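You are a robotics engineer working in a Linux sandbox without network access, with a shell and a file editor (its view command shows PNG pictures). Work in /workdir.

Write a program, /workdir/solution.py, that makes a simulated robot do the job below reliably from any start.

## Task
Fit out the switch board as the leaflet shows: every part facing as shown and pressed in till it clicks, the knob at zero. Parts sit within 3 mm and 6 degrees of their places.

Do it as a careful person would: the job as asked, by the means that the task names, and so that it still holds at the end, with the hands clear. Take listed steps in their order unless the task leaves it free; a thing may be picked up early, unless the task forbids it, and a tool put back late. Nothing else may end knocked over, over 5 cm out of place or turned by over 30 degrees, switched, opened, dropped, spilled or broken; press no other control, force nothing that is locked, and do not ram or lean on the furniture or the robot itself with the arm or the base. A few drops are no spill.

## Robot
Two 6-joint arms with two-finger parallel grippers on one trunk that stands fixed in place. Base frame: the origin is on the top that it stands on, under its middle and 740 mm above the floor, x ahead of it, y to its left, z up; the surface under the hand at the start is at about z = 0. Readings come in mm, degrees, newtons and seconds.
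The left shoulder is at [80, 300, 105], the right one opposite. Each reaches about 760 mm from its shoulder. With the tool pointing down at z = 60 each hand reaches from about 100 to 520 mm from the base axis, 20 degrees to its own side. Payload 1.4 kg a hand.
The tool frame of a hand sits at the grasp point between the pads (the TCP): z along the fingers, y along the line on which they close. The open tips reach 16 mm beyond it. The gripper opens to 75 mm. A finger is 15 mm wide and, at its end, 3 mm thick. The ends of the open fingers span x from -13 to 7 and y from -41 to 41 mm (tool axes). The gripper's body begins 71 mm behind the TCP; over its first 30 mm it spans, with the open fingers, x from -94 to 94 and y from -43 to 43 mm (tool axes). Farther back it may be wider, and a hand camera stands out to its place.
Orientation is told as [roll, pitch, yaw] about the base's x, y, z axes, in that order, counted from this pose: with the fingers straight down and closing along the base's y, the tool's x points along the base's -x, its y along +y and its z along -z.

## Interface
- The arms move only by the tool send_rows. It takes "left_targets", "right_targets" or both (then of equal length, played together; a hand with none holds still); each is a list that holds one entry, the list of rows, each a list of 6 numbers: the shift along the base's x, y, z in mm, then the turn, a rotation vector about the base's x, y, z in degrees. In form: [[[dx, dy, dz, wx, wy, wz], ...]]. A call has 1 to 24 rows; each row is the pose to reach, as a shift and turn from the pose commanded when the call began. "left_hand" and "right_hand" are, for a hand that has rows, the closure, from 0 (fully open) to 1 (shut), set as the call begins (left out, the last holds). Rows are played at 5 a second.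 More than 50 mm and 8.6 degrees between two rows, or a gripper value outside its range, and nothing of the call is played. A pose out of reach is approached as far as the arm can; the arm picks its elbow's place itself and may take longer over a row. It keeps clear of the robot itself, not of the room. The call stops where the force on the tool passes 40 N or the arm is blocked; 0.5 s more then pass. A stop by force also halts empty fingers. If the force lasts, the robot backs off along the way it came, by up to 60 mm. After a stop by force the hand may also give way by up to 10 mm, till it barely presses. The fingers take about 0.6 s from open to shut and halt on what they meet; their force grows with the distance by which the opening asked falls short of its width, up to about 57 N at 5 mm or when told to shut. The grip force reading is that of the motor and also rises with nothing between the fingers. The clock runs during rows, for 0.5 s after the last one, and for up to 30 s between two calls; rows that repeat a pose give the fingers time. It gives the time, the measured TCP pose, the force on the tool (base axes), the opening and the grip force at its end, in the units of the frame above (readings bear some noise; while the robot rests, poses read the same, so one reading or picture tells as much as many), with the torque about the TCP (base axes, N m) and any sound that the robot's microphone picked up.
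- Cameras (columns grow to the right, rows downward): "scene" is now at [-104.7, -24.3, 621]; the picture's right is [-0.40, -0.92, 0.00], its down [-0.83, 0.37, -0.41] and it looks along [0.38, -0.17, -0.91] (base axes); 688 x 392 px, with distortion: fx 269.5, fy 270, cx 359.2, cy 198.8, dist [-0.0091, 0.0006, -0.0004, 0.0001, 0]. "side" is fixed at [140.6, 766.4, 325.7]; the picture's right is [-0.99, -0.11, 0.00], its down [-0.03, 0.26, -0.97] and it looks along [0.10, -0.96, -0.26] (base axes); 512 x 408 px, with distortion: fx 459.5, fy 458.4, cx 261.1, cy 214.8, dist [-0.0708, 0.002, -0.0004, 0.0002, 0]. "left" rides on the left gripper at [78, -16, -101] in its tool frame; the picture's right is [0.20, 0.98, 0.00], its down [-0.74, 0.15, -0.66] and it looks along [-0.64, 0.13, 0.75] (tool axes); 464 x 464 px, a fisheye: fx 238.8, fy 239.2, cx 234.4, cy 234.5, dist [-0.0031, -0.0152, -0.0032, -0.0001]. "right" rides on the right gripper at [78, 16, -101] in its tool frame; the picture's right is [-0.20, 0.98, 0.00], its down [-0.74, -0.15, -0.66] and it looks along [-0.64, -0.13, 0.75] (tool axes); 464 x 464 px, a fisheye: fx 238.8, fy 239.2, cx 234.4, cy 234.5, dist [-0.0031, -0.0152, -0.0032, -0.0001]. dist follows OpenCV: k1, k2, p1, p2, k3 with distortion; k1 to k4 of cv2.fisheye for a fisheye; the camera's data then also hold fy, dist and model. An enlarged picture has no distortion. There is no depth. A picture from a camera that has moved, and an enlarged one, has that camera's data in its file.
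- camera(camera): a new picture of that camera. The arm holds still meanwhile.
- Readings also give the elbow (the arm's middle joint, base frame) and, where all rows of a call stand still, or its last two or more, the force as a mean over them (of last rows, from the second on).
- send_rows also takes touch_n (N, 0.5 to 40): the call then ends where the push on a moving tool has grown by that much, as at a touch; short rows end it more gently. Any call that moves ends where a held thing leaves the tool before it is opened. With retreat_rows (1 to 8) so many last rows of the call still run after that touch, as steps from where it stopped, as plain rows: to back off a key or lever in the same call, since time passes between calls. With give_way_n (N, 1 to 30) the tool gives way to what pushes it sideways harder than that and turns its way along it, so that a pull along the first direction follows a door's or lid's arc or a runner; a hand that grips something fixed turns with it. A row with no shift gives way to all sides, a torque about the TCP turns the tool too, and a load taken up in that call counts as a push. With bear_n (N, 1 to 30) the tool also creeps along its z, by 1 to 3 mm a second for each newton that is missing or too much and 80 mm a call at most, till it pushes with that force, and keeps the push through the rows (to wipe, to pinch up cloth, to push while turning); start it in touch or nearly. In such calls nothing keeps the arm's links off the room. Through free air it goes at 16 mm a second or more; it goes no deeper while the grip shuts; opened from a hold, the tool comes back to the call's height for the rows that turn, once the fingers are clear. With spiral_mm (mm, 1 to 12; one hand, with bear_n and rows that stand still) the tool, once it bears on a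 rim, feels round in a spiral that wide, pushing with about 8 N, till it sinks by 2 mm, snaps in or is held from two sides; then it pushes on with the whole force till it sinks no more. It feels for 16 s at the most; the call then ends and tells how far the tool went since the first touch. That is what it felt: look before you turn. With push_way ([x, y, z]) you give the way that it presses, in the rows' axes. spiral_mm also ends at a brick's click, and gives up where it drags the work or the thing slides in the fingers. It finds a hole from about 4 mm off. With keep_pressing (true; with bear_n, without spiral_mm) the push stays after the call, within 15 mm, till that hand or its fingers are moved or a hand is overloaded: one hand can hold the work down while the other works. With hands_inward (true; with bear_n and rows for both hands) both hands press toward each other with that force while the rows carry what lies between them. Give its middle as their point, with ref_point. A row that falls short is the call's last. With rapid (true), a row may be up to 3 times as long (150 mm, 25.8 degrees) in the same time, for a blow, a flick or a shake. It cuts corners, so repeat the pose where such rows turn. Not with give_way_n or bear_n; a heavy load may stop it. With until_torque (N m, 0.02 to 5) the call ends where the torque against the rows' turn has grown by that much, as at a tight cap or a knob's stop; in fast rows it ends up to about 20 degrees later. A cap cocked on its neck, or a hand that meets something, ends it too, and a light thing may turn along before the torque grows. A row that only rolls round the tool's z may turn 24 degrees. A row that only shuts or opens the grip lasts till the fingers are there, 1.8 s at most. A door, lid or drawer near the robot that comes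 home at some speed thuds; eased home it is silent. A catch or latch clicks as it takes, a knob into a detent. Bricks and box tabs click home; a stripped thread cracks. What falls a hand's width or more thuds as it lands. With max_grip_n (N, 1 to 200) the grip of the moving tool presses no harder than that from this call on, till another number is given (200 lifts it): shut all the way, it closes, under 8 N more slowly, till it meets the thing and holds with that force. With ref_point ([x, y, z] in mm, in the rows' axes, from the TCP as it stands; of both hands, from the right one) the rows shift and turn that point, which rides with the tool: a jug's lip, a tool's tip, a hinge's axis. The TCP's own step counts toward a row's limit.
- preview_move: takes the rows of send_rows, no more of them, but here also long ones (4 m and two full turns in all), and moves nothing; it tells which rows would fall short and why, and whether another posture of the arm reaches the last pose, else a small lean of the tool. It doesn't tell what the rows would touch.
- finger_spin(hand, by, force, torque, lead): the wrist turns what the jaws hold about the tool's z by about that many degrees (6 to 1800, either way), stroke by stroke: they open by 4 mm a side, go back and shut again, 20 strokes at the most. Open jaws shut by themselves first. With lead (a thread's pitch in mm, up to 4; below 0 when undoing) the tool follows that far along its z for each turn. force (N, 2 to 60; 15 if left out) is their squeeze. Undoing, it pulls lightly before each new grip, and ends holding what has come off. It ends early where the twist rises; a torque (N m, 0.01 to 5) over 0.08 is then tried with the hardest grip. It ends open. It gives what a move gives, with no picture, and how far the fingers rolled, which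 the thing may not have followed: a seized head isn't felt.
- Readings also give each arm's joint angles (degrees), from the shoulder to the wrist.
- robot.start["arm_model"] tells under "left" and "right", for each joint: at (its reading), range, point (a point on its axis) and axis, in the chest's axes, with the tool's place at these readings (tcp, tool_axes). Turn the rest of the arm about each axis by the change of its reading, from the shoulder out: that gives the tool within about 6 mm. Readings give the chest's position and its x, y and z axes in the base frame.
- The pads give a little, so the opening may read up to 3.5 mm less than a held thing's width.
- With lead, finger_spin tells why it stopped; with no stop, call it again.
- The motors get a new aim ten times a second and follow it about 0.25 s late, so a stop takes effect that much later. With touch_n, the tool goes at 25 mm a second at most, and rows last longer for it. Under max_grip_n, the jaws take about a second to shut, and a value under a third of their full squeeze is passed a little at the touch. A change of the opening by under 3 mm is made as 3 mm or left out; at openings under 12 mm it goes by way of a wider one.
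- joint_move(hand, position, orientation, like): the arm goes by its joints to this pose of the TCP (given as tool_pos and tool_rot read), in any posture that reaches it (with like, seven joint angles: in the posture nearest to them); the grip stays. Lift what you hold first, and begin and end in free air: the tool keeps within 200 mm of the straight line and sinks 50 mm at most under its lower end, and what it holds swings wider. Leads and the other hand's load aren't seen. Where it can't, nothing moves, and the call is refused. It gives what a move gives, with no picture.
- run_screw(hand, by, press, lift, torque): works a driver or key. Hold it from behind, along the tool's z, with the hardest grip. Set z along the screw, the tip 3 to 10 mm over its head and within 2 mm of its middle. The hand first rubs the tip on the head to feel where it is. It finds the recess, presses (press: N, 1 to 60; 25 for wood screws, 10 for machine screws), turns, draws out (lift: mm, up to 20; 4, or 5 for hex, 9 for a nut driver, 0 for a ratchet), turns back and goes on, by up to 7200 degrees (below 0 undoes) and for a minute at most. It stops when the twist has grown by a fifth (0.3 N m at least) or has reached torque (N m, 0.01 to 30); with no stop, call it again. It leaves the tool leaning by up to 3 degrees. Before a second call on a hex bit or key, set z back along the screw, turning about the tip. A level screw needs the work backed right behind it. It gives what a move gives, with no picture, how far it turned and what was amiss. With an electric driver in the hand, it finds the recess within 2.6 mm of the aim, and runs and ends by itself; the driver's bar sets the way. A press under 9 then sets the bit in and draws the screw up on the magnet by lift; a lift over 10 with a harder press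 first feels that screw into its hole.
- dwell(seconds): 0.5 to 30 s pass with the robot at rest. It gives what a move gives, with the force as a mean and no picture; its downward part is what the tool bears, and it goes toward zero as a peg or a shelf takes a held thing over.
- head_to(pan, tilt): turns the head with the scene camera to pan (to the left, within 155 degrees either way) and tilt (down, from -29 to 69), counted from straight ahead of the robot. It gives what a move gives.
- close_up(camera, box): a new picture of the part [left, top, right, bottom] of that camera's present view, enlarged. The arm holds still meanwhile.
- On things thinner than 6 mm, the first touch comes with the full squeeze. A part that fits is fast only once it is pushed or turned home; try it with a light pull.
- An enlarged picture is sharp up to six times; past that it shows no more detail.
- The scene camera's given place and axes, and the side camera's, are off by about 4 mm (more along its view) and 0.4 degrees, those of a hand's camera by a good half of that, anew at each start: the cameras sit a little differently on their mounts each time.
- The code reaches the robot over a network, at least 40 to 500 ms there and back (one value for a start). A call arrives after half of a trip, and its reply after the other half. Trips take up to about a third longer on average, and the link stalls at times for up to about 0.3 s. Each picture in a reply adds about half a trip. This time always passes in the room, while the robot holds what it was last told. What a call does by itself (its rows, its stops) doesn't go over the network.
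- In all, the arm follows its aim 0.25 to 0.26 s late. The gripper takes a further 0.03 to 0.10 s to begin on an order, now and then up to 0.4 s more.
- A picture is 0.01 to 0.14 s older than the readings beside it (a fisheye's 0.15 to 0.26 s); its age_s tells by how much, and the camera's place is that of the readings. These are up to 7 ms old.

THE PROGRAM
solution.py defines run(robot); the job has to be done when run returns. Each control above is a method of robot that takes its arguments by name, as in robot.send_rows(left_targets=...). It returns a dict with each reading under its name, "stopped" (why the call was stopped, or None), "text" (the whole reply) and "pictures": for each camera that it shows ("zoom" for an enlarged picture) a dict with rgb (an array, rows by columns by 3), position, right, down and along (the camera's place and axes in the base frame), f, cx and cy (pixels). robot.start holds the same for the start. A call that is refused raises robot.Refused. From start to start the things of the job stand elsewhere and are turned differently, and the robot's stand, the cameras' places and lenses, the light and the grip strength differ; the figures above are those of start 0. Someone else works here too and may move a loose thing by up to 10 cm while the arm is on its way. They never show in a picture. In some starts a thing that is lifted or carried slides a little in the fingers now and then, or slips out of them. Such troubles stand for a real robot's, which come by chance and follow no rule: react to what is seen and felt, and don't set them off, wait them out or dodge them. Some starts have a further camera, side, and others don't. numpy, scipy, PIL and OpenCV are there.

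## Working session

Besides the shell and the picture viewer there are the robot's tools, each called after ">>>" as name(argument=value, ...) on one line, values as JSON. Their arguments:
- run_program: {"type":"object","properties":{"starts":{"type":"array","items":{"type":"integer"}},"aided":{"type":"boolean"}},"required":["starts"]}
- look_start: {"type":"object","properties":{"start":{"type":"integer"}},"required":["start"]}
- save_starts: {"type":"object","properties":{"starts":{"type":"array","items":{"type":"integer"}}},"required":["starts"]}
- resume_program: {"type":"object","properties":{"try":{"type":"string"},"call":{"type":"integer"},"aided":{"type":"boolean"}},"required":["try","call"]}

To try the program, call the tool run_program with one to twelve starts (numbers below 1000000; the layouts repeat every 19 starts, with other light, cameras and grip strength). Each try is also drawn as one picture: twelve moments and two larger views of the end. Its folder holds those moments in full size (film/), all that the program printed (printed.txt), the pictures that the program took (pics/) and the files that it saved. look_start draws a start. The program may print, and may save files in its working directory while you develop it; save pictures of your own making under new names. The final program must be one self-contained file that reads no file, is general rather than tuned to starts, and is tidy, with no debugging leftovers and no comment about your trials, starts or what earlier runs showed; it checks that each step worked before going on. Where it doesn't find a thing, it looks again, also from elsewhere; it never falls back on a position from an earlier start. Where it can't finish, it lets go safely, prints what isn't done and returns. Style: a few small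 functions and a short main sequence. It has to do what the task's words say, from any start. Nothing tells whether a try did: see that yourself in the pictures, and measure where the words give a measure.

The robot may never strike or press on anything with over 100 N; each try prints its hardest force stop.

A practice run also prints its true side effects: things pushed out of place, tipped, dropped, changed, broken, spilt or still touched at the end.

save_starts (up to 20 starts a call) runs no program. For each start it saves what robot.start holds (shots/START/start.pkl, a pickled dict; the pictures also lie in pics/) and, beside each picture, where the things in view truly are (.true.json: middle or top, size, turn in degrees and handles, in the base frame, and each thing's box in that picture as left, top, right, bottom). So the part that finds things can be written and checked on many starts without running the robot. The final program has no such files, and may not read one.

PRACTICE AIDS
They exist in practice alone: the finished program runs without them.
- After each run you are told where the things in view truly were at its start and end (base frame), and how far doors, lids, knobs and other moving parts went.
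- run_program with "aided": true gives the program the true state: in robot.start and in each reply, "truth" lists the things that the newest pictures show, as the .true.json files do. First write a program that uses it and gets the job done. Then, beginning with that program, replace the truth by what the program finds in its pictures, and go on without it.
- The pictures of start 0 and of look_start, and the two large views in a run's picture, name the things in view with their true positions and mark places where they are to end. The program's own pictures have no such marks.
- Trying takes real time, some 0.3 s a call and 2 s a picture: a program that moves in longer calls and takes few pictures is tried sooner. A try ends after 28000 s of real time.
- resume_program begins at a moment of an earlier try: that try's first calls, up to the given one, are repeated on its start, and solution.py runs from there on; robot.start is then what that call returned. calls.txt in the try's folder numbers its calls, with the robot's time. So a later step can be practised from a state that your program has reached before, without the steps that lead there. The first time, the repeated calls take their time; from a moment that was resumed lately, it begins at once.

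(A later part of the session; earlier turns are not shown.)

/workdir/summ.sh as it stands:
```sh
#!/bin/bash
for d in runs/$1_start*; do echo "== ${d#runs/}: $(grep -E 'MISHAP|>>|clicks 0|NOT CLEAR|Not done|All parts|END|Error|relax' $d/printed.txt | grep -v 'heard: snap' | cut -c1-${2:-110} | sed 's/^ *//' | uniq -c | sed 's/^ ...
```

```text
                                                                                                                                                                                                                                                                                                                                                                                                                                                                                                                                                                                                                                                                                                                                                                                                                                                                                                                                                                                                                                                                                                                                                                                                                                                                                                                                                                                                                                                                                                                                                                                                                                                                                                                                                                                                                                                                                                                                                                                                                                                                                                                                    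                                                                                                                                                                                                                                                                                                                                                                                                                                                              .

start 268: the program ran to its end; ended at 1037 s after 721 calls; force stops 0; side effects: none; picture: runs/025_start268/film.png
truly, at the start (base frame, mm): surface box middle [385.0, -76.0, 19.0], turned -49.0 degrees; switch module middle [182.0, 228.0, 23.0], turned -45.0 degrees; switch module middle [213.0, 197.0, 23.0], turned -45.0 degrees; switch module middle [244.0, 166.0, 23.0], turned -45.0 degrees; switch module middle [275.0, 135.0, 23.0], turned -45.0 degrees; switch module middle [306.0, 104.0, 23.0], turned -45.0 degrees; fan regulator module middle [218.0, 78.0, 26.0], turned -45.0 degrees; socket module middle [131.0, 166.0, 21.0], turned -45.0 degrees; fuse module middle [98.0, 86.0, 21.0], turned -45.0 degrees; pilot lamp module middle [67.0, 117.0, 22.0], turned -45.0 degrees; geyser switch module middle [175.0, 122.0, 23.0], turned -45.0 degrees; cover plate middle [568.0, -304.0, 28.0], turned -39.0 degrees; regulator knob middle [643.0, -213.0, 13.0], turned -39.0 degrees; fuse carrier middle [131.0, 53.0, 21.0], turned -45.0 degrees; night lamp middle [180.0, 4.0, 32.0], turned -45.0 degrees; cover plate tray middle [580.0, -289.0, 12.0], turned -39.0 degrees
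truly, at the end (base frame, mm): surface box middle [385.0, -76.0, 19.0], turned -49.0 degrees; switch module middle [396.0, -141.0, 33.0], turned -50.0 degrees; switch module middle [418.0, -63.0, 33.0], turned -49.0 degrees; switch module middle [404.0, -46.0, 33.0], turned -49.0 degrees; switch module middle [389.0, -29.0, 33.0], turned -49.0 degrees; switch module middle [374.0, -12.0, 33.0], turned -49.0 degrees; fan regulator module middle [440.0, -88.0, 36.0], turned -49.0 degrees; socket module middle [374.0, -116.0, 31.0], turned -49.0 degrees; fuse module middle [323.0, -56.0, 31.0], turned -49.0 degrees; pilot lamp module middle [337.0, -73.0, 32.0], turned -49.0 degrees; geyser switch module middle [352.0, -90.0, 33.0], turned -49.0 degrees; cover plate middle [385.0, -76.0, 42.0], turned -49.0 degrees; regulator knob middle [440.0, -88.0, 56.0], turned -48.0 degrees; fuse carrier middle [323.0, -56.0, 48.0], turned -54.0 degrees; night lamp middle [374.0, -116.0, 58.0], turned -49.0 degrees; module tray middle [186.0, 110.0, 11.0], turned -45.0 degrees
                                                                                                                                                                                                                                                                                                                                                                                                                                                                                                                                                                                                                                                                                                                                                                                                                                                                                                                                                                                                                                                                                                                                                                                                                                                                                                                                                                   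                                                                                                                                                                                                                                                                                                                                                                                                                                                                                                                                                                                                                                                                                                                                                                                                                                                                                                                                                                                                                                                                                                                                                                                                                               .

start 276: the program ran to its end; ended at 2637 s after 544 calls; force stops 0; side effects: none; picture: runs/025_start276/film.png
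truly, at the start (base frame, mm): surface box middle [319.0, -191.0, 19.0], turned -92.0 degrees; switch module middle [390.0, 183.0, 23.0], turned -90.0 degrees; switch module middle [390.0, 139.0, 23.0], turned -90.0 degrees; switch module middle [390.0, 95.0, 23.0], turned -90.0 degrees; switch module middle [390.0, 51.0, 23.0], turned -90.0 degrees; switch module middle [390.0, 7.0, 23.0], turned -90.0 degrees; fan regulator module middle [310.0, 51.0, 26.0], turned -90.0 degrees; socket module middle [310.0, 175.0, 21.0], turned -90.0 degrees; fuse module middle [230.0, 141.0, 21.0], turned -90.0 degrees; pilot lamp module middle [230.0, 185.0, 22.0], turned -90.0 degrees; geyser switch module middle [310.0, 113.0, 23.0], turned -90.0 degrees; cover plate middle [288.0, -486.0, 28.0], turned -84.0 degrees; regulator knob middle [406.0, -472.0, 13.0], turned -84.0 degrees; fuse carrier middle [230.0, 95.0, 21.0], turned -90.0 degrees; night lamp middle [230.0, 25.0, 32.0], turned -90.0 degrees; switch board leaflet middle [581.0, -178.0, 133.0], turned -88.0 degrees
truly, at the end (base frame, mm): surface box middle [319.0, -190.0, 19.0], turned -92.0 degrees; switch module middle [127.0, -176.0, 11.0], turned -85.0 degrees; switch module middle [352.0, -203.0, 33.0], turned -92.0 degrees; switch module middle [353.0, -180.0, 33.0], turned -92.0 degrees; switch module middle [354.0, -158.0, 33.0], turned -92.0 degrees; switch module middle [354.0, -135.0, 33.0], turned -92.0 degrees; fan regulator module middle [310.0, 51.0, 26.0], turned -90.0 degrees; socket module middle [310.0, 175.0, 21.0], turned -90.0 degrees; fuse module middle [230.0, 141.0, 21.0], turned -90.0 degrees; pilot lamp module middle [230.0, 185.0, 22.0], turned -90.0 degrees; geyser switch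 module middle [310.0, 113.0, 23.0], turned -90.0 degrees; cover plate middle [288.0, -486.0, 28.0], turned -84.0 degrees; regulator knob middle [406.0, -472.0, 13.0], turned -84.0 degrees; fuse carrier middle [230.0, 95.0, 21.0], turned -90.0 degrees; night lamp middle [230.0, 25.0, 32.0], turned -90.0 degrees; cover plate tray middle [308.0, -483.0, 12.0], turned -84.0 degrees
                                                                                                                                                                                                                                                                                                                                                                                                                                                                                                                                                                                                                                                                                                                                                                                                                                                                                                                                                                                                                                                                                                                                                                                                                                                                                                                                                                                                                                                                                                                                                                                                                                                                                                                                                                                                                                                                                                                                                                                                                                                                                                  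                                                                                                                                                                                                                                                                                                                                                                                                                                                                                                .

start 287: the program ran to its end; ended at 1038 s after 728 calls; force stops 0; side effects: none; picture: runs/025_start287/film.png
truly, at the start (base frame, mm): surface box middle [385.0, -76.0, 19.0], turned -49.0 degrees; switch module middle [182.0, 228.0, 23.0], turned -45.0 degrees; switch module middle [213.0, 197.0, 23.0], turned -45.0 degrees; switch module middle [244.0, 166.0, 23.0], turned -45.0 degrees; switch module middle [275.0, 135.0, 23.0], turned -45.0 degrees; switch module middle [306.0, 104.0, 23.0], turned -45.0 degrees; fan regulator module middle [218.0, 78.0, 26.0], turned -45.0 degrees; socket module middle [131.0, 166.0, 21.0], turned -45.0 degrees; fuse module middle [98.0, 86.0, 21.0], turned -45.0 degrees; pilot lamp module middle [67.0, 117.0, 22.0], turned -45.0 degrees; geyser switch module middle [175.0, 122.0, 23.0], turned -45.0 degrees; cover plate middle [568.0, -304.0, 28.0], turned -39.0 degrees; regulator knob middle [643.0, -213.0, 13.0], turned -39.0 degrees; fuse carrier middle [131.0, 53.0, 21.0], turned -45.0 degrees; night lamp middle [180.0, 4.0, 32.0], turned -45.0 degrees; cover plate tray middle [580.0, -289.0, 12.0], turned -39.0 degrees
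truly, at the end (base frame, mm): surface box middle [383.0, -75.0, 19.0], turned -49.0 degrees; switch module middle [394.0, -140.0, 33.0], turned -49.0 degrees; switch module middle [416.0, -62.0, 33.0], turned -49.0 degrees; switch module middle [402.0, -45.0, 33.0], turned -49.0 degrees; switch module middle [387.0, -27.0, 33.0], turned -49.0 degrees; switch module middle [372.0, -10.0, 33.0], turned -49.0 degrees; fan regulator module middle [438.0, -87.0, 36.0], turned -49.0 degrees; socket module middle [372.0, -114.0, 31.0], turned -49.0 degrees; fuse module middle [321.0, -55.0, 31.0], turned -49.0 degrees; pilot lamp module middle [335.0, -72.0, 32.0], turned -49.0 degrees; geyser switch module middle [350.0, -89.0, 33.0], turned -49.0 degrees; cover plate middle [383.0, -75.0, 42.0], turned -50.0 degrees; regulator knob middle [438.0, -87.0, 56.0], turned -50.0 degrees; fuse carrier middle [321.0, -55.0, 48.0], turned -52.0 degrees; night lamp middle [372.0, -114.0, 58.0], turned -50.0 degrees; module tray middle [186.0, 111.0, 11.0], turned -45.0 degrees
                                                                                                                                                                                                                                                                                                                                                                                                                                                                                                                                                                                                                                                                                                                                                                                                                                                                                                                                                                                                                                                                                                                                                                                                                                                                                                                                                                   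                                                                                                                                                                                                                                                                                                                                                                                                                                                                                                                                                                                                                                                                                                                                                                                                                                                                                                                                                                                                                                                                                                                                                                                                                               .
```

```bash
cd /workdir; ./summ.sh 025 90 9 | cut -c1-520; echo; awk '/PART carrier/,0' runs/025_start256/printed.txt | cut -c1-150 | head -30
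```

```text
== 025_start250: relax [ 2.5 -5.2 30.9]|MISHAP 759.0 the fuse isn't where it was|MISHAP 1009.1 the cover lies on top of its place|MISHAP 1046.2 the fingers missed the cover|All parts have clicked home.|END 1283.1|
== 025_start251: MISHAP 758.8 the cover lies on top of its place|NOT CLEAR left|All parts have clicked home.|END 1052.7|
== 025_start254: MISHAP 59.8 the switch isn't where it was|relax [ 1.8 -5.3 30.7]|All parts have clicked home.|END 867.1|
== 025_start256: MISHAP 889.5 the carrier doesn't go in|MISHAP 1009.3 the carrier doesn't go in|MISHAP 1119.3 the carrier doesn't go in|MISHAP 1142.2 the carrier isn't where it was|MISHAP 1179.6 the carrier isn't where it was|MISHAP 1216.7 the carrier isn't where it was|MISHAP 1253.5 the carrier isn't where it was|MISHAP 1291.5 the carrier isn't where it was|MISHAP 1294.0 too many setbacks|
== 025_start257: >> 1112.3 stopped in row 7 (right hand): the held thing left the tool; the commanded po|relax [ 0.5 -0.1 -0.3]|MISHAP 1113.1 the lamp slipped out of the fingers|All parts have clicked home.|END 1190.6|
== 025_start258: 2 NOT CLEAR left|relax [ 1.5 -1.6 31. ]|clicks 0 left 14 [-1.3  2.9 -1.5]|MISHAP 846.9 the carrier doesn't click|MISHAP 851.5 the box isn't where it was|MISHAP 1005.2 not found: box|MISHAP 1139.1 not found: box, lamp|MISHAP 1266.0 not found: box, lamp|MISHAP 1398.9 not found: box, lamp|
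== 025_start261: All parts have clicked home.|END 1155.1|
== 025_start263: All parts have clicked home.|END 964.6|
== 025_start265: MISHAP 657.8 the regulator isn't where it was|All parts have clicked home.|END 1265.2|
== 025_start268: 10 NOT CLEAR left|MISHAP 905.5 the knob isn't where it was|All parts have clicked home.|END 1037.4|
== 025_start276: MISHAP 403.7 the switch isn't where it was|MISHAP 746.0 not found: switch|MISHAP 1101.5 not found: switch|MISHAP 1519.7 the fingers don't get round the switch|MISHAP 1526.7 the switch isn't where it was|MISHAP 1906.6 not found: switch|MISHAP 2263.1 not found: switch|MISHAP 2611.4 not found: switch|MISHAP 2611.4 too many setbacks|
== 025_start287: 10 NOT CLEAR left|All parts have clicked home.|END 1037.7|

PART carrier -2.5 -1 t 716.4
  pick left 14 -120 [284.58 293.53   5.63] opening 34.9
    #210 look 0.59 [-0.41 -0.66 -2.31 -0.33  0.39  0.18]
   approach [ -0.55   3.72 -71.44   0.76   0.43  -0.64] ('carrier', 0.81, 53)
    #211 look 0.55 [ 0.88 -1.3   0.38 -0.11 -0.18 -0.24]
   align [-1.21  2.19 -2.05  0.25  0.07 -0.09] ('carrier', 0.69, 60)
    #212 look 0.56 [ 0.16  0.24  0.05  0.02  0.03 -0.02]
   align [-1.06  1.2  -0.64 -0.04 -0.25 -0.08] ('carrier', 0.69, 60)
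    #213 look 0.51 [ 0.26 -1.26 -0.38  0.24 -0.04 -0.09]
   descend [-1.39  0.4   0.6  -0.31 -0.13 -0.22] ('carrier', 0.69, 62)
   width 15.8
    #214 examine 0.9 [-1.62  0.35  0.    0.02 -1.92 -0.09] cam [-0.45  0.13 -0.88] sq [ 0.35  0.04 -0.01]
    #215 look 0.63 [-2.5  -3.4   2.59  0.42  0.67 -0.07]
    #216 examine 0.89 [-0.09  0.01  0.14  0.02  0.02 -0.04] cam [ 0.42 -0.14 -0.38] sq [ 0.37  0.07 -0.01]
   approach [  2.74   4.85 -21.58  -0.4   -0.39   0.73] ('box', 0.52, 633)
    #217 look 0.62 [-0.94  0.44  2.02  0.41 -0.02  0.25]
    #218 examine 0.83 [ 0.26 -0.05 -0.01  0.12  0.87 -0.07] cam [ 0.29 -0.43 -0.05] sq [ 0.32  0.2  -0.04]
   align [ 0.48 -3.27 -2.24 -0.76 -0.49 -0.07] ('box', 0.47, 486)
    #219 look 0.63 [-0.81 -0.11  0.02  0.05 -0.07  0.08]
    #220 examine 0.83 [-0.08  0.   -0.03  0.   -0.33  0.02] cam [ 0.31 -0.43 -0.38] sq [ 0.32  0.19 -0.04]
   align [-0.06 -0.86 -0.7  -0.26  0.76 -0.1 ] ('box', 0.53, 481)
    #221 look 0.64 [-1.43 -0.71  0.46  0.03 -0.01 -0.01]
    #222 examine 0.79 [ 0.02  0.18  0.02 -0.49  0.09  0.18] cam [ 0.21 -0.53 -0.37] sq [ 0.5  -0.31  0.07]
   insert [ 0.78  0.76 -0.92 -0.35  0.35  0.55] ('box', 0.55, 470)
    #223 look 0.64 [-0.36  0.62  1.59 -0.07  0.    0.1 ]
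    #224 examine 0.79 [-0.07 -0.08  0.01  0.23 -0.18 -0.09] cam [ 0.31 -0.37 -0.24] sq [ 0.41 -0.08  0.02]
   insert [ 0.87  0.73 -7.29  1.23 -0.2   0.04] ('box', 0.56, 467)
    #225 look 0.64 [ 0.72  1.53 -0.16 -0.24  0.15  0.37]
    #226 examine 0.81 [ 0.14  0.02 -0.03 -0.05  0.38 -0.02] cam [ 0.31 -0.39 -0.44] sq [ 0.44 -0.12  0.03]
   align [-2.2  -0.62  0.9  -0.15 -0.57 -0.11] ('box', 0.54, 459)
```

```bash
cd /workdir && wc -l src/*.py && cat src/70_flow.py
```

```text
   71 src/10_geom.py
  205 src/20_models.py
  195 src/30_fit.py
  120 src/35_find.py
   49 src/40_kin.py
  215 src/50_hand.py
   64 src/60_job.py
  380 src/70_flow.py
 1299 total
# ---------------------------------------------------------------- the job

# A part is taken at the height grip. Its foot is lined up at the height hover in the board, begins to go in at mouth, is led to
# entry, is in once it is below deep, and is home at seat. It is pressed on its top by the fingers, spread by that much, or else
# while they hold it.
Handling = namedtuple("Handling", "grip hover mouth entry deep seat top spread")
MODULE = Handling(28.6, 55, 38, 25, 35.5, 14, 36, 0)
HANDLING = dict(
    switch=MODULE, geyser=MODULE, pilot=MODULE, socket=MODULE._replace(top=33),
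    fuse=MODULE._replace(top=33, spread=22), regulator=MODULE._replace(top=33, spread=26),
    cover=Handling(11.2, 61, 47, 41.5, 46, 38, 8, 0),
    carrier=Handling(24, 54, 47, 36, 44.8, 33, None, None),
    knob=Handling(12, 63, 57, 48, 55.2, 47.5, None, None),
    lamp=Handling(27, 54, 47, 36, 44.8, 33, None, None))
LEAFLET = [("switch", -2.5, 1), ("switch", -1.5, 1), ("switch", -0.5, 1), ("switch", 0.5, 1), ("switch", 2.5, -1),
           ("socket", 1, -1), ("regulator", 2, 1), ("geyser", -0.5, -1), ("pilot", -1.5, -1), ("fuse", -2.5, -1),
           ("cover", 0, 0), ("carrier", -2.5, -1), ("knob", 2, 1), ("lamp", 1, -1)]

HEAD_SLACK = np.array([2, 2, 10, 0.3, 0.3, 0.1])

# The tool's lean and the least bend of the elbow with which a part may be taken.
EASY = [(14, 40), (8, 40), (20, 40), (2, 40), (-4, 40)]
ANYHOW = EASY + [(26, 40), (32, 40), (36, 40), (-14, 40), (20, 0), (26, 0), (32, 0), (-26, 0)]


def sideways(miss, part):
    """How far a small step takes the mating faces of a part sideways."""
    return np.hypot(norm(miss[:2]), np.radians(miss[5]) * (0.6 * part.shape.radius if part else 20))


def thickness(kind, hold):
    """How thick a part is between the fingers; the cover is taken by its middle bar."""
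    return 21.5 if kind == "cover" else 2 * SHAPES[kind].half_size[round(abs(hold[1, 1]))]


class Job:
    def __init__(self, robot):
        self.robot, self.hands = robot, [Hand(robot, "left"), Hand(robot, "right")]
        self.loose, self.things, self.box = [kind for kind, _, _ in LEAFLET], [], Thing("box", np.eye(4))
        self.on_board, self.setbacks = False, 0

    @property
    def holder(self):
        return next((hand for hand in self.hands if hand.held), None)

    def use(self, user):
        """Gives one hand, or none, the work space: any other is parked at its side."""
        for hand in self.hands:
            if hand is not user:
                hand.park()

    def enlarged(self, whole, spots):
        """Close views through the head's camera that show these places."""
        corner, done = np.array(whole.rgb.shape[1::-1]) - 1, []
        for spot in spots:
            if whole.holds(whole.project(spot)) and all(norm(spot - other) > 100 for other in done):
                done.append(spot)
                half = 0.18 * corner
                middle = np.clip(whole.project(spot), half, corner - half)
                view = View(self.robot.close_up(camera="scene", box=[*(middle - half), *(middle + half)])["pictures"]["zoom"])
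                view.T = whole.T @ inv(View(whole.data).T) @ view.T
                yield view

    def sightings(self, view, kinds, spare=10):
        found = []
        for kind, count in Counter(kinds).items():
            model = Thing(kind, shift(z=FEET.get(kind, 4)), self.box.own if kind == "box" else None)
            face = "board" if kind == "box" and "cover" not in self.loose else kind
            found += [(score, thing, view.T[:3, 3]) for score, thing in sightings(view, model, face, count + spare)]
        return found

    def overlook(self, hand, x, y):
        """A view from high above the table, which also tells how the hand's readings are off."""
        self.use(hand)
        hand.travel(pose((x, y, 170)) @ DOWN)
        return look(hand, self.things)

    def sweeps(self, wanted):
        """Rounds of sightings: from the head, of the likely places and then of all, and at last from each hand."""
        likely = [t.T[:3, 3] for t in self.things if t.kind != "tray" and not tray_under(t, self.things)]
        for pan in (0, 20, -20):
            self.use(None)
            self.robot.head_to(pan=pan, tilt=55)
            whole = View(self.robot.camera(camera="scene")["pictures"]["scene"])
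            big = self.sightings(whole, FURNISHINGS, 0)
            fit(whole, HEAD_SLACK, {t: LEVEL for t in select(big, FURNISHINGS)}, reaches=(4, 4, 3, 3, 2, 2, 1.5, 1.5))
            everywhere = [np.array([x, y + 8 * pan, 0]) for x in (200, 450) for y in (-260, 0, 260)]
            views = self.enlarged(whole, [t.T[:3, 3] for _, t, _ in big] + likely + (everywhere if pan else []))
            yield big + [found for view in views for found in self.sightings(view, wanted)]
        for hand, way in zip(self.hands, (1, -1)):
            for x, y in ((330, 380), (330, 130), (200, 60)):
                yield self.sightings(self.overlook(hand, x, y * way), wanted)

    def survey(self):
        """Finds the board, the trays and the parts that are still to be fitted."""
        held, seen = [hand.held for hand in self.hands if hand.held], []
        wanted = FURNISHINGS + self.loose[len(held):]
        for hand in self.hands:
            hand.sightings = []
        for found in self.sweeps(wanted):
            seen += found
            self.things = select(seen, wanted)
            missing = Counter(wanted) - Counter(t.kind for t in self.things)
            if not missing:
                self.box = next(t for t in self.things if t.kind == "box")
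                for _, thing, eye in seen:
                    if thing in self.things and thing.kind in HANDLING:
                        thing.T = upright(thing, self.things, yaw_of(self.box.T), eye)
                self.things += held
                for hand, way in zip(self.hands[::-1], (-1, 1)):
                    self.overlook(hand, 300, 130 * way)
                return
        raise Lost("not found: " + ", ".join(missing))

    def holds(self, kind, places, stances, across=False):
        """The hands, and the tool's poses on a part, that get it to all these places; the handiest come first."""
        turns = range(0, 360, 20 if kind in ROUND else 90 if across else 180)
        twist = (0, 45, -45)[self.setbacks % 3]
        hands = sorted(self.hands, key=lambda hand: hand.parked)[::-1 if self.setbacks % 2 else 1]
        for x, (tilt, bend), hand in product((14, -36, 36) if kind == "cover" else (0,), stances, hands):
            holds = [tool_at(shift(x, 0, HANDLING[kind].grip + 0.14 * (max(tilt, 0) - 14)), PAD, turn, tilt) for turn in turns]
            holds = [hold for hold in holds if all(hand.reaches(T @ hold, bend) for T in places)]
            holds.sort(key=lambda hold: max(abs(hand.chain.inverse(T @ hold)[0][5] - twist) for T in places))
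            for hold in holds[::2 if kind in ROUND else 1]:
                self.use(hand)
                if hand.stays_clear([T @ hold for T in places]):
                    yield hand, hold

    def grasps(self, part, places, stances, across=False):
        """The holds for which the fingers also find room beside the part."""
        return (choice for choice in self.holds(part.kind, [part.T, *places], stances, across) if self.opening(part, choice[1]))

    def opening(self, part, hold):
        """How wide the fingers may open beside a part's neighbours, if at all."""
        half = thickness(part.kind, hold) / 2
        for play in (9, 7, 5, 3.5)[min(self.setbacks // 2, 2):]:
            backs = carry(part.T @ hold, [(x, side * (half + play + 6), 5) for x in (-14, -4, 6) for side in (-1, 1)])
            if all(t.gap(backs) > 2 for t in self.things if t.kind in HANDLING and t is not part):
                return 2 * (half + play)
        return 2 * (half + play) if self.setbacks > 1 else None

    def free_spots(self, part):
        """Places on the bare table in front of the robot, the roomiest first."""
        def room(xy):
            return min(60, norm(xy) - 90, *(t.gap([*xy, 0]) for t in self.things if t is not part))
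        spots = [xy for xy in product(range(120, 330, 25), range(-280, 281, 35)) if room(xy) > 35]
        return [pose((*xy, 0), yaw_of(self.box.T)) for xy in sorted(spots, key=lambda xy: 0.1 * abs(xy[1]) - room(xy))]

    def miss(self, hand, goal, target):
        """Looks, and tells the step from the held part, or else the pads, to where they are to be."""
        look(hand, self.things, target)
        if target and target.match < 0.35:
            raise Lost(f"the {target.kind} isn't where it was")
        if hand.held:
            examine(hand, self.things)
        point = hand.grip if hand.held else shift(*PAD)
        return step_to(hand.T @ point, goal() @ point)

    def approach(self, hand, goal, target, width=None):
        """Takes the tool to above a pose and looks."""
        self.use(hand)
        hand.travel(goal(), width)
        self.miss(hand, goal, target)

    def align(self, hand, goal, target, tolerance):
        """Brings the tool to a pose that follows what the hand sees."""
        for attempt in range(9):
            hand.settle(goal())
            miss = self.miss(hand, goal, target)
            if sideways(miss, hand.held) < tolerance * (1 + 0.08 * attempt) and norm(miss[3:]) < 2 * tolerance:
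                return
        if sideways(miss, hand.held) > tolerance + 4:
            raise Lost(f"the {hand.side} hand doesn't come to its place")

    def descend(self, hand, goal, part):
        """Lowers the open fingers round a part, and makes up for what they fall short."""
        lead = np.zeros(3)
        for _ in range(3):
            hand.move(shift(*lead) @ goal(), pace=6)
            miss = self.miss(hand, goal, part)
            if norm(miss[:2]) > 6 or miss[2] < -8:
                raise Mishap(f"the fingers don't get round the {part.kind}")
            if norm(miss[:2]) < 3.5 and miss[2] > -2:
                return
            lead += 0.5 * miss[:3]

    def pick(self, part, hand, hold):
        width, opening = thickness(part.kind, hold), self.opening(part, hold)
        above = shift(z=part.shape.height - HANDLING[part.kind].grip + 14)
        self.approach(hand, lambda: part.T @ hold, part, opening)
        self.align(hand, lambda: above @ part.T @ hold, part, (opening - width) / 9 + 0.2)
        self.descend(hand, lambda: part.T @ hold, part)
        grip = squared(part.kind, inv(hand.T) @ part.T)
        hand.jaws(0)
        if abs(hand.width - width) > 4:
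            hand.jaws(opening)
            raise Lost(f"the fingers missed the {part.kind}")
        hand.held, hand.grip, hand.grasped, self.on_board = part, grip, hand.width, False
        hand.rise()
        examine(hand, self.things)

    def let_go(self, hand):
        hand.held.T, hand.held = hand.T @ hand.grip, None
        hand.jaws(hand.width + 10)
        hand.move(shift(z=35) @ hand.T, pace=10)

    def set_down(self, hand, spot):
        part = hand.held
        self.approach(hand, lambda: spot @ inv(hand.grip), None)
        self.align(hand, lambda: shift(z=15) @ spot @ inv(hand.grip), None, 1.5 if part.kind in IN_HOLDERS else 4.0)
        hand.move(shift(z=-1.5) @ spot @ inv(hand.grip), pace=4)
        self.let_go(hand)
        part.T = pose((*part.T[:2, 3], spot[2, 3]), yaw_of(part.T))
        look(hand, self.things, part)

    def relay(self, part, goal):
        """Takes a part to where a hand that gets to its place can take it."""
        spots = [spot @ pose(yaw=turn) for turn in (0, 50, -50) for spot in self.free_spots(part)[:20]]
        serves = lru_cache(None)(lambda i: any(self.holds(part.kind, [spots[i], goal], EASY)))
        for hand, hold in islice(chain(self.grasps(part, [], EASY), self.grasps(part, [], ANYHOW, across=True)), 8):
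            for i, spot in enumerate(spots):
                if hand.reaches(spot @ hold, 40) and hand.stays_clear([spot @ hold]) and serves(i):
                    self.pick(part, hand, hold)
                    return self.set_down(hand, spot)

    def fetch(self, part, goal):
        """Takes a part in a hand that gets it to its place."""
        choice = next(self.grasps(part, [goal], EASY), None)
        if not choice and part.kind not in ("cover", *IN_HOLDERS):
            self.relay(part, goal)
        choice = choice or next(self.grasps(part, [goal], ANYHOW), None)
        if not choice:
            raise Lost(f"the {part.kind} is out of reach")
        self.pick(part, *choice)

    def insert(self, hand, seat):
        """Leads the held part into its place, lifting it for a new try where it misses."""
        part, handling, lead = hand.held, HANDLING[hand.held.kind], np.zeros(2)

        def tool(height):
            return self.box.T @ at_height(seat, height) @ inv(hand.grip)
        self.approach(hand, lambda: tool(handling.hover), self.box)
        for attempt in range(9):
            self.align(hand, lambda: shift(*lead) @ tool(handling.hover), self.box, 1.1)
            hand.move(tool(handling.mouth + 4), pace=3)
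            miss = self.miss(hand, lambda: tool(handling.mouth + 4), self.box)
            if sideways(miss, part) < 1.3 + 0.1 * attempt:
                hand.move(tool(handling.mouth + 1), tool(handling.entry), pace=3)
                miss = self.miss(hand, lambda: tool(handling.deep), self.box)
                if miss[2] > -0.2 * attempt:
                    return
            lead = np.clip(lead + 0.3 * miss[:2], -1, 1)
            hand.move(tool(handling.hover + 4), pace=8)
        raise Mishap(f"the {part.kind} doesn't go in")

    def bear_down(self, hand, T, point):
        """Presses ever harder till the part clicks; tells whether it did."""
        for newtons in (10, 15, 20, 25):
            if self.clicks or not hand.push(T, point, newtons):
                break
        else:
            if not self.clicks:
                hand.send([hand.aim] * 10, bear_n=30, push_way=[0, 0, -1])
        hand.push(T, point, 0)
        return self.clicks

    @property
    def clicks(self):
        return sum(hand.clicks for hand in self.hands)

    def over(self, kind, seat):
        """Takes a hand to above a part's place, unless it is there; returns it, and the tool's turn."""
        hand, hold = next(self.holds(kind, [self.box.T @ seat], ANYHOW), (None, None))
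        if not hand:
            raise Lost(f"the place of the {kind} is out of reach")
        if norm(step_to(hand.T, shift(z=40) @ self.box.T @ seat @ hold) * LEVER) > 50:
            self.approach(hand, lambda: self.box.T @ seat @ hold, self.box)
        return hand, shift(*-hold[:3, 3]) @ hold

    def lies_in(self, hand, part, seat):
        """Finds how a part lies that was let go at its place, and tells whether it has sunk in."""
        rest, handling = [t for t in self.things if t is not part], HANDLING[part.kind]
        view = look(hand, rest)
        guesses = [part.placed(self.box.T @ at_height(seat, z)) for z in np.arange(handling.seat, handling.mouth + 4, 3)]
        for guess in guesses:
            fit(view, FIXED, {guess: np.array([1, 1, 2, 2, 2, 2])}, rest)
        best = max(guesses, key=lambda t: t.match)
        if best.match < 0.35:
            self.on_board = False
            raise Lost(f"the {part.kind} isn't in its place")
        part.T = best.T
        off = inv(self.box.T @ seat) @ part.T
        return off[2, 3] + np.radians(lean_of(off)) * 0.6 * part.shape.radius < 5.5

    def put_in(self, part, seat):
        goal = self.box.T @ seat
        if self.holder and (self.setbacks % 4 == 3 or not self.holder.reaches(goal @ inv(self.holder.grip))):
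            self.set_down(self.holder, part.T)
        if not self.holder:
            self.fetch(part, goal)
        hand = self.holder
        for each in self.hands:
            each.clicks = 0
        self.insert(hand, seat)
        home = self.box.T @ shift(z=1.5) @ seat @ inv(hand.grip)
        if HANDLING[part.kind].top is None and not self.bear_down(hand, home, hand.grip[:3, 3]):
            raise Mishap(f"the {part.kind} doesn't click")
        self.on_board = True
        self.let_go(hand)
        if not self.clicks and not self.lies_in(hand, part, seat):
            raise Mishap(f"the {part.kind} lies on top of its place")

    def place(self, kind, seat):
        """Puts a part into its place in the board."""
        parts = [self.holder.held] if self.holder else [t for t in self.things if t.kind == kind]
        part = min(parts, key=lambda t: (not self.opening(t, DOWN), norm(t.T[:2, 3] - self.box.T[:2, 3])))
        if not (self.on_board and self.lies_in(self.over(kind, seat)[0], part, seat)):
            self.put_in(part, seat)
        self.things.remove(part)
        self.loose.remove(kind)
        self.box.own, self.on_board = self.box.shape.joined(part.shape, seat), False

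    def press(self, kind, seat):
        """Presses a part that lies in its place, unless it has clicked."""
        if self.clicks:
            return
        handling, (hand, turned) = HANDLING[kind], self.over(kind, seat)

        def tool(height=0.0):
            return self.box.T @ seat @ shift(z=handling.top + 1.5 + height) @ turned @ shift(*-TIP)
        hand.jaws(handling.spread)
        self.align(hand, lambda: tool(SHAPES[kind].height - handling.top + 8), self.box, 2.5)
        hand.move(tool(-2), pace=4)
        self.bear_down(hand, tool(), TIP)
        hand.move(tool(35), pace=12)
        if not self.clicks:
            raise Mishap(f"the {kind} doesn't click")

    def persist(self, step, *arguments):
        """Does a step, and after a mishap tries it anew, looking for things again where they are lost."""
        lost = not self.things
        for setbacks in range(8):
            self.setbacks = setbacks
            try:
                if lost:
                    self.survey()
                return step(*arguments)
            except (Mishap, self.robot.Refused) as mishap:
                print(mishap)
                lost = isinstance(mishap, Lost) and not self.on_board
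                for hand in self.hands:
                    with suppress(Mishap):
                        hand.rise()
        raise Mishap("too many setbacks")

    def fit_part(self, kind, column, row):
        seat = shift(column * PITCH, row * ROW, HANDLING[kind].seat)
        self.persist(self.place, kind, seat)
        self.persist(self.press, kind, seat)

    def withdraw(self):
        """Puts back what is still held and takes the hands away."""
        with suppress(Mishap, self.robot.Refused):
            if self.holder:
                self.set_down(self.holder, self.holder.held.T)
        with suppress(Mishap, self.robot.Refused):
            self.use(None)


def run(robot):
    job = Job(robot)
    for done, step in enumerate(LEAFLET):
        try:
            job.fit_part(*step)
        except Mishap:
            print("Not done:", ", ".join(kind for kind, _, _ in LEAFLET[done:]))
            break
    else:
        print("All parts have clicked home.")
    job.withdraw()
```

```bash
cd /workdir && cat src/50_hand.py src/60_job.py
```

```text
# ---------------------------------------------------------------- hands

CRUISE = 108.0
STIFFNESS = np.radians([85, 85, 85, 5.7, 5.7, 5.7]) * 1000


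def slack(mm, degrees):
    return np.array([mm] * 3 + [degrees] * 3, float)


def at_height(T, z):
    return shift(z=z - T[2, 3]) @ T


class Mishap(Exception):
    """A step that didn't work."""


class Lost(Mishap):
    """A thing isn't where it was last seen."""


class Hand:
    """An arm with its gripper and camera. Poses are true ones; sightings tell how the readings differ from them.

    A joint trails its aim by bias + drag when it moves up and by bias - drag when it moves down."""

    def __init__(self, robot, side):
        self.robot, self.side = robot, side
        self.chain = Chain(robot.start["arm_model"][side], robot.start["chest position"])
        self.bias, self.drag = np.array([0, -0.3, 0.23, -0.2, -0.12, 0.1]), np.array([0.43, 1.3, 1.05, 0.95, 1.0, 0.9])
        self.reading, self.sightings, self.weights, self.travelled = read_pose(robot.start, side), [], [], 0.0
        self.held, self.grip, self.grasped, self.clicks, self.parked = None, None, 0.0, 0, False
        self.note(robot.start)
        self.aim = self.q
        self.lens = View(robot.start["pictures"][side])
        self.lens.T = nominal = inv(self.reading) @ self.lens.T
        fingers = self.parts()[:2]
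        locate_camera(self.lens, fingers, fingers, slack(2, 0.2))
        fit(self.lens, slack(2, 0.2), {t: FIXED for t in fingers}, anchors={self.lens: nominal})

    def parts(self):
        return [Thing("finger", shift(y=self.width / 2)), Thing("thumb", shift(y=-self.width / 2)), Thing("palm", np.eye(4))]

    def note(self, reply):
        was, self.reading = self.reading, read_pose(reply, self.side)
        self.travelled += norm(step_to(was, self.reading) * LEVER)
        self.q = self.chain.inverse(self.reading, np.array(reply[self.side + "_joint angles"])[JOINTS], 0)[0]
        self.width, self.force = reply[self.side + "_width"], np.array(reply[self.side + "_wrist_force"])
        self.clicks += any(word in reply.get("text", "") for word in ("snap", "click"))

    def _traits(self, reading):
        q = self.chain.inverse(reading, self.q)[0]
        return q, self.chain.forward(q, True)[1], self.travelled

    @staticmethod
    def _covariance(a, b):
        near = np.exp(-0.5 * np.sum(((a[0] - b[0]) / [50, 35, 35, 35, 40, 90]) ** 2))
        recent = np.exp(-abs(a[2] - b[2]) / 150 - 0.5 * np.sum(((a[0] - b[0]) / 25) ** 2))
        return a[1] @ b[1].T + np.diag(slack(16, 1) * (1 + 0.5 * near + 0.08 * recent))

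    def sighted(self, T):
        """Notes the present true pose. Of past sightings the latest are kept, and one for each posture."""
        here = self._traits(self.reading)
        older = [s for s in self.sightings[:-4] if all(np.abs(s[0][0] - later[0][0]).max() > 6 for later in self.sightings[-4:])]
        past = self.sightings = older[-30:] + self.sightings[-4:] + [(here, step_to(self.reading, T))]
        K = np.block([[self._covariance(a, b) for b, _ in past] for a, _ in past])
        noise = np.diag(np.tile(slack(0.02, 0.002), len(past)))
        self.weights = np.linalg.solve(K + noise, np.concatenate([e for _, e in past])).reshape(-1, 6)

    def error(self, reading):
        """The step from a read pose to the true one, by a Gaussian process over the sightings."""
        here = self._traits(reading)
        return sum((self._covariance(here, b) @ w for (b, _), w in zip(self.sightings, self.weights)), np.zeros(6))

    @property
    def T(self):
        return moved(self.reading, self.error(self.reading))

    def as_read(self, T):
        """What the readings will say when the tool is at a pose."""
        reading = T
        for _ in range(3):
            reading = moved(reading, step_to(moved(reading, self.error(reading)), T))
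        return reading

    def send(self, aims, width=None, **options):
        """Plays joint aims; False if the robot stopped short."""
        rows, last, self.parked = [], self.aim, False
        for aim in np.clip(aims, self.chain.range[:, 0] + 1, self.chain.range[:, 1] - 1):
            n = parts_of(step_to(self.chain.forward(last), self.chain.forward(aim)), 44, 7.5)
            rows += [last + (aim - last) * (i + 1) / n for i in range(n)]
            last = aim
        if width is not None:
            options[self.side + "_hand"] = float(np.clip(1 - width / 75, 0, 1))
        for i in range(0, len(rows), 24):
            origin = self.chain.forward(self.aim)
            options[self.side + "_targets"] = [[step_to(origin, self.chain.forward(q)).round(3).tolist() for q in rows[i:i + 24]]]
            reply = self.robot.send_rows(**options)
            self.note(reply)
            self.aim = rows[i:i + 24][-1]
            short = reply["stopped"] or "out of reach" in reply["text"]
            if short or "bear_n" in options:
                self.relax()
            if self.held and self.width < self.grasped - 5:
                self.held.T, lost, self.held = self.T @ self.grip, self.held, None
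                raise Lost(f"the {lost.kind} slipped out of the fingers")
            if short:
                return False
        return True

    def relax(self):
        """Sets the robot's aim to where the arm is, which ends any push and makes the aim known again."""
        self.aim = self.q
        roll, pitch, yaw = Rotation.from_matrix((self.reading @ DOWN)[:3, :3]).as_euler("xyz", degrees=True)
        with suppress(self.robot.Refused):
            self.note(self.robot.joint_move(hand=self.side, position=self.reading[:3, 3].tolist(), orientation=[roll, pitch, yaw],
                                            like=np.insert(self.q, 2, 0).tolist()))

    def follow(self, joints, width=None):
        """Leads the joints through these angles, aiming past each by what its friction holds back."""
        joints = np.array([self.q, *joints])
        way = np.sign(np.gradient(joints, axis=0)) * (np.ptp(joints, axis=0) > 0.2)
        aims = joints + self.bias + way * self.drag
        if not self.send([*aims, aims[-1]], width):
            raise Mishap(f"the {self.side} arm was stopped on its way")

    def move(self, *targets, pace=40.0, width=None):
        """Moves the tool along straight lines, pace mm at a time."""
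        joints, start = [self.q], self.reading
        for target in map(self.as_read, targets):
            step = step_to(start, target)
            n = parts_of(step, pace, 7)
            for i in range(n):
                joints.append(self.chain.inverse(moved(start, step * (i + 1) / n), joints[-1])[0])
            start = target
        self.follow(joints[1:], width)

    def rise(self):
        if self.T[2, 3] < CRUISE - 8:
            self.move(at_height(self.T, CRUISE), pace=15)

    def travel(self, T, width=None):
        """Goes up, and then by the joints to above a pose."""
        self.rise()
        if self.T[2, 3] < CRUISE - 25:
            raise Mishap(f"the {self.side} hand doesn't come up")
        start, end = self.q, self.chain.inverse(self.as_read(at_height(T, max(CRUISE, T[2, 3]))))[0]
        floor = min(self.reading[2, 3], self.chain.forward(end)[2, 3])
        joints = np.linspace(start, end, int(np.abs((end - start) / [6, 6, 6, 8, 8, 9]).max()) + 2)[1:]
        poses = [at_height(U, max(floor, U[2, 3])) for U in map(self.chain.forward, joints)]
        self.follow([self.chain.inverse(U, q)[0] for U, q in zip(poses, joints)], width)

    def park(self):
        if not self.parked:
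            way = 1 if self.side == "left" else -1
            self.travel(pose((210, 490 * way, 170), 20 * way) @ DOWN)
            self.parked = True

    def reaches(self, T, bend=0):
        """Whether the tool gets to a pose and to above it, with room for a run-up and the elbow bent by that much."""
        q, miss = self.chain.inverse(self.as_read(T), margin=6)
        if miss < 0.5:
            q, miss = self.chain.inverse(self.as_read(shift(z=45) @ T), q, margin=5)
        return miss < 0.5 and q[ELBOW] > bend

    def stays_clear(self, poses):
        """Whether the robot lets the tool go to each of these poses in turn, and a little way round them."""
        path, q = [], self.aim
        for T in map(self.as_read, poses):
            was, q = q, self.chain.inverse(at_height(T, CRUISE))[0]
            path += [self.chain.forward(between) for between in np.linspace(was, q, 6)[1:]]
            path += [shift(x, y, 8) @ T for x, y in ((12, 0), (0, 12), (-12, 0), (0, -12))] + [self.chain.forward(q)]
        rows = [step_to(self.chain.forward(self.aim), T).round(2).tolist() for T in path]
        return "would meet" not in self.robot.preview_move(**{self.side + "_targets": [rows]})["text"]

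    def settle(self, T):
        """Comes to a pose with a short run-up of every joint, from above and in the sense in which the tool sinks."""
        q, miss = self.chain.inverse(self.as_read(T), self.q)
        if miss > 6:
            raise Mishap(f"the {self.side} hand doesn't reach that far")
        sinking = np.linalg.solve(self.chain.forward(q, True)[1], [0, 0, -1, 0, 0, 0])
        way = np.r_[1, np.sign(sinking[1:4]), 1, 1]
        aim = q + self.bias + way * self.drag
        run_up = way * (2 * self.drag + np.r_[1, np.clip(np.abs(sinking[1:4]) * 12, 1, 2.5), 1.3, 1.3])
        if not self.send([aim - k * run_up for k in (1, 1, 1, 0.6, 0.4, 0.2, 0, 0)]):
            raise Mishap(f"the {self.side} arm was stopped on its way")
        short = np.clip(q - self.q, -1, 1)
        self.bias, self.drag = self.bias + 0.35 * short, self.drag + 0.15 * way * short

    def push(self, T, point, newtons):
        """Aims so that this point of the tool, stopped at pose T, bears straight down with about that force."""
        q = self.chain.inverse(self.as_read(T), self.q)[0]
        force = np.array([0, 0, -newtons])
        J = self.chain.forward(q, True)[1]
        give = (np.degrees(J[:3].T @ force) + J[3:].T @ np.cross(T[:3, :3] @ point, force)) / STIFFNESS
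        aim = q + self.bias + give + np.clip(give, -self.drag, self.drag)
        return self.send([self.aim + (aim - self.aim) * k for k in (0.25, 0.5, 0.75, 1, 1, 1)])

    def jaws(self, width):
        self.send([self.aim] * 4, width)

    def picture(self, centre=None, half=80):
        """A view through the hand's camera, enlarged about a point of the tool if one is given; posed in the tool's axes."""
        if centre is None:
            view = View(self.robot.camera(camera=self.side)["pictures"][self.side])
        else:
            u, v = self.lens.project(centre)
            view = View(self.robot.close_up(camera=self.side, box=[u - half, v - half, u + half, v + half])["pictures"]["zoom"])
        view.T = self.lens.T
        riders = self.parts() + ([Thing(self.held.kind, self.grip)] if self.held else [])
        view.riders = [Thing(t.kind, inv(view.T) @ t.T) for t in riders]
        return view


# ---------------------------------------------------------------- seeing with a hand

ON_THE_TABLE = np.array([1.0, 1.0, 0.2, 0.1, 0.1, 1.5])
PAD, TIP = np.array([-2.5, 0, 10]), np.array([2.0, 0, 16])
ROUND = ("carrier", "knob")


def look(hand, things, target=None):
    """Finds the hand's true pose, and refines those of the things, from a picture."""
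    view, things = hand.picture(), [t for t in things if t is not hand.held]
    view.T = guess = hand.T @ view.T
    room = slack(5, 2) if hand.sightings else slack(8, 3)
    match = locate_camera(view, things, things, room)
    before = [t.T for t in things]
    fit(view, room, {t: ON_THE_TABLE for t in things}, anchors={view: guess})
    for thing, T in zip(things, before):
        thing.T = thing.T if thing.match > 0.35 else T
    if target and target.match < 0.55:
        other = target.placed(target.T)
        rest = [t for t in things if t is not target]
        locate_thing(view, other, rest, np.array([6, 6, 0.1, 0.02, 0.02, 0.02]))
        fit(view, FIXED, {other: LEVEL}, rest)
        if other.match > max(0.5, target.match):
            target.T, target.match = other.T, other.match
    if match > 0.3:
        hand.sighted(view.T @ inv(hand.lens.T))
    return view


def squared(kind, grip):
    """A held part's pose in the tool as flat pads leave it: midway between them and square to them."""
    across = grip[1, :3] * [1, 1, 0] if kind in ROUND else np.round(grip[1, :3])
    square = moved(grip, np.r_[0, 0, 0, np.degrees(np.cross(grip[:3, :3] @ unit(across), [0, 1, 0]))])
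    square[1, 3] = 0
    return square


def examine(hand, things):
    """Finds from a close view how the held part sits in the fingers, and refines the hand's pose."""
    view = hand.picture(None if hand.held.kind == "cover" else np.array([0, 0, 18]))
    things = [t for t in things if t is not hand.held]
    around = [t.placed(inv(hand.T) @ t.T) for t in things]
    view.riders, guesses = view.riders[:-1], []
    for swing in (0, 10, -10, 20, -20):
        part = Thing(hand.held.kind, shift(*PAD) @ pose(pitch=swing) @ shift(*-PAD) @ hand.grip)
        locate_thing(view, part, around, slack(3, 1))
        fit(view, FIXED, {part: np.array([4, 0.7, 4, 1, 5, 1])}, around, (6, 5, 4, 3, 2, 2), {part: squared(part.kind, part.T)})
        guesses.append(part)
        if part.match > 0.55:
            break
    part = max(guesses, key=lambda t: t.match)
    hand.grip = part.T
    view.riders[3:] = [Thing(part.kind, inv(view.T) @ part.T)]
    view.T = hand.T @ view.T
    fit(view, slack(0.5, 0.2), {t: FIXED for t in things}, reaches=(4, 3, 2, 2))
    hand.sighted(view.T @ inv(hand.lens.T))
    return view, part


def tool_at(T, point, turn, tilt):
    """The tool's pose with a point of its own at the origin of T, leaning by tilt toward its camera."""
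    return T @ pose((0, 0, 0), turn, -tilt) @ DOWN @ shift(*-point)
```

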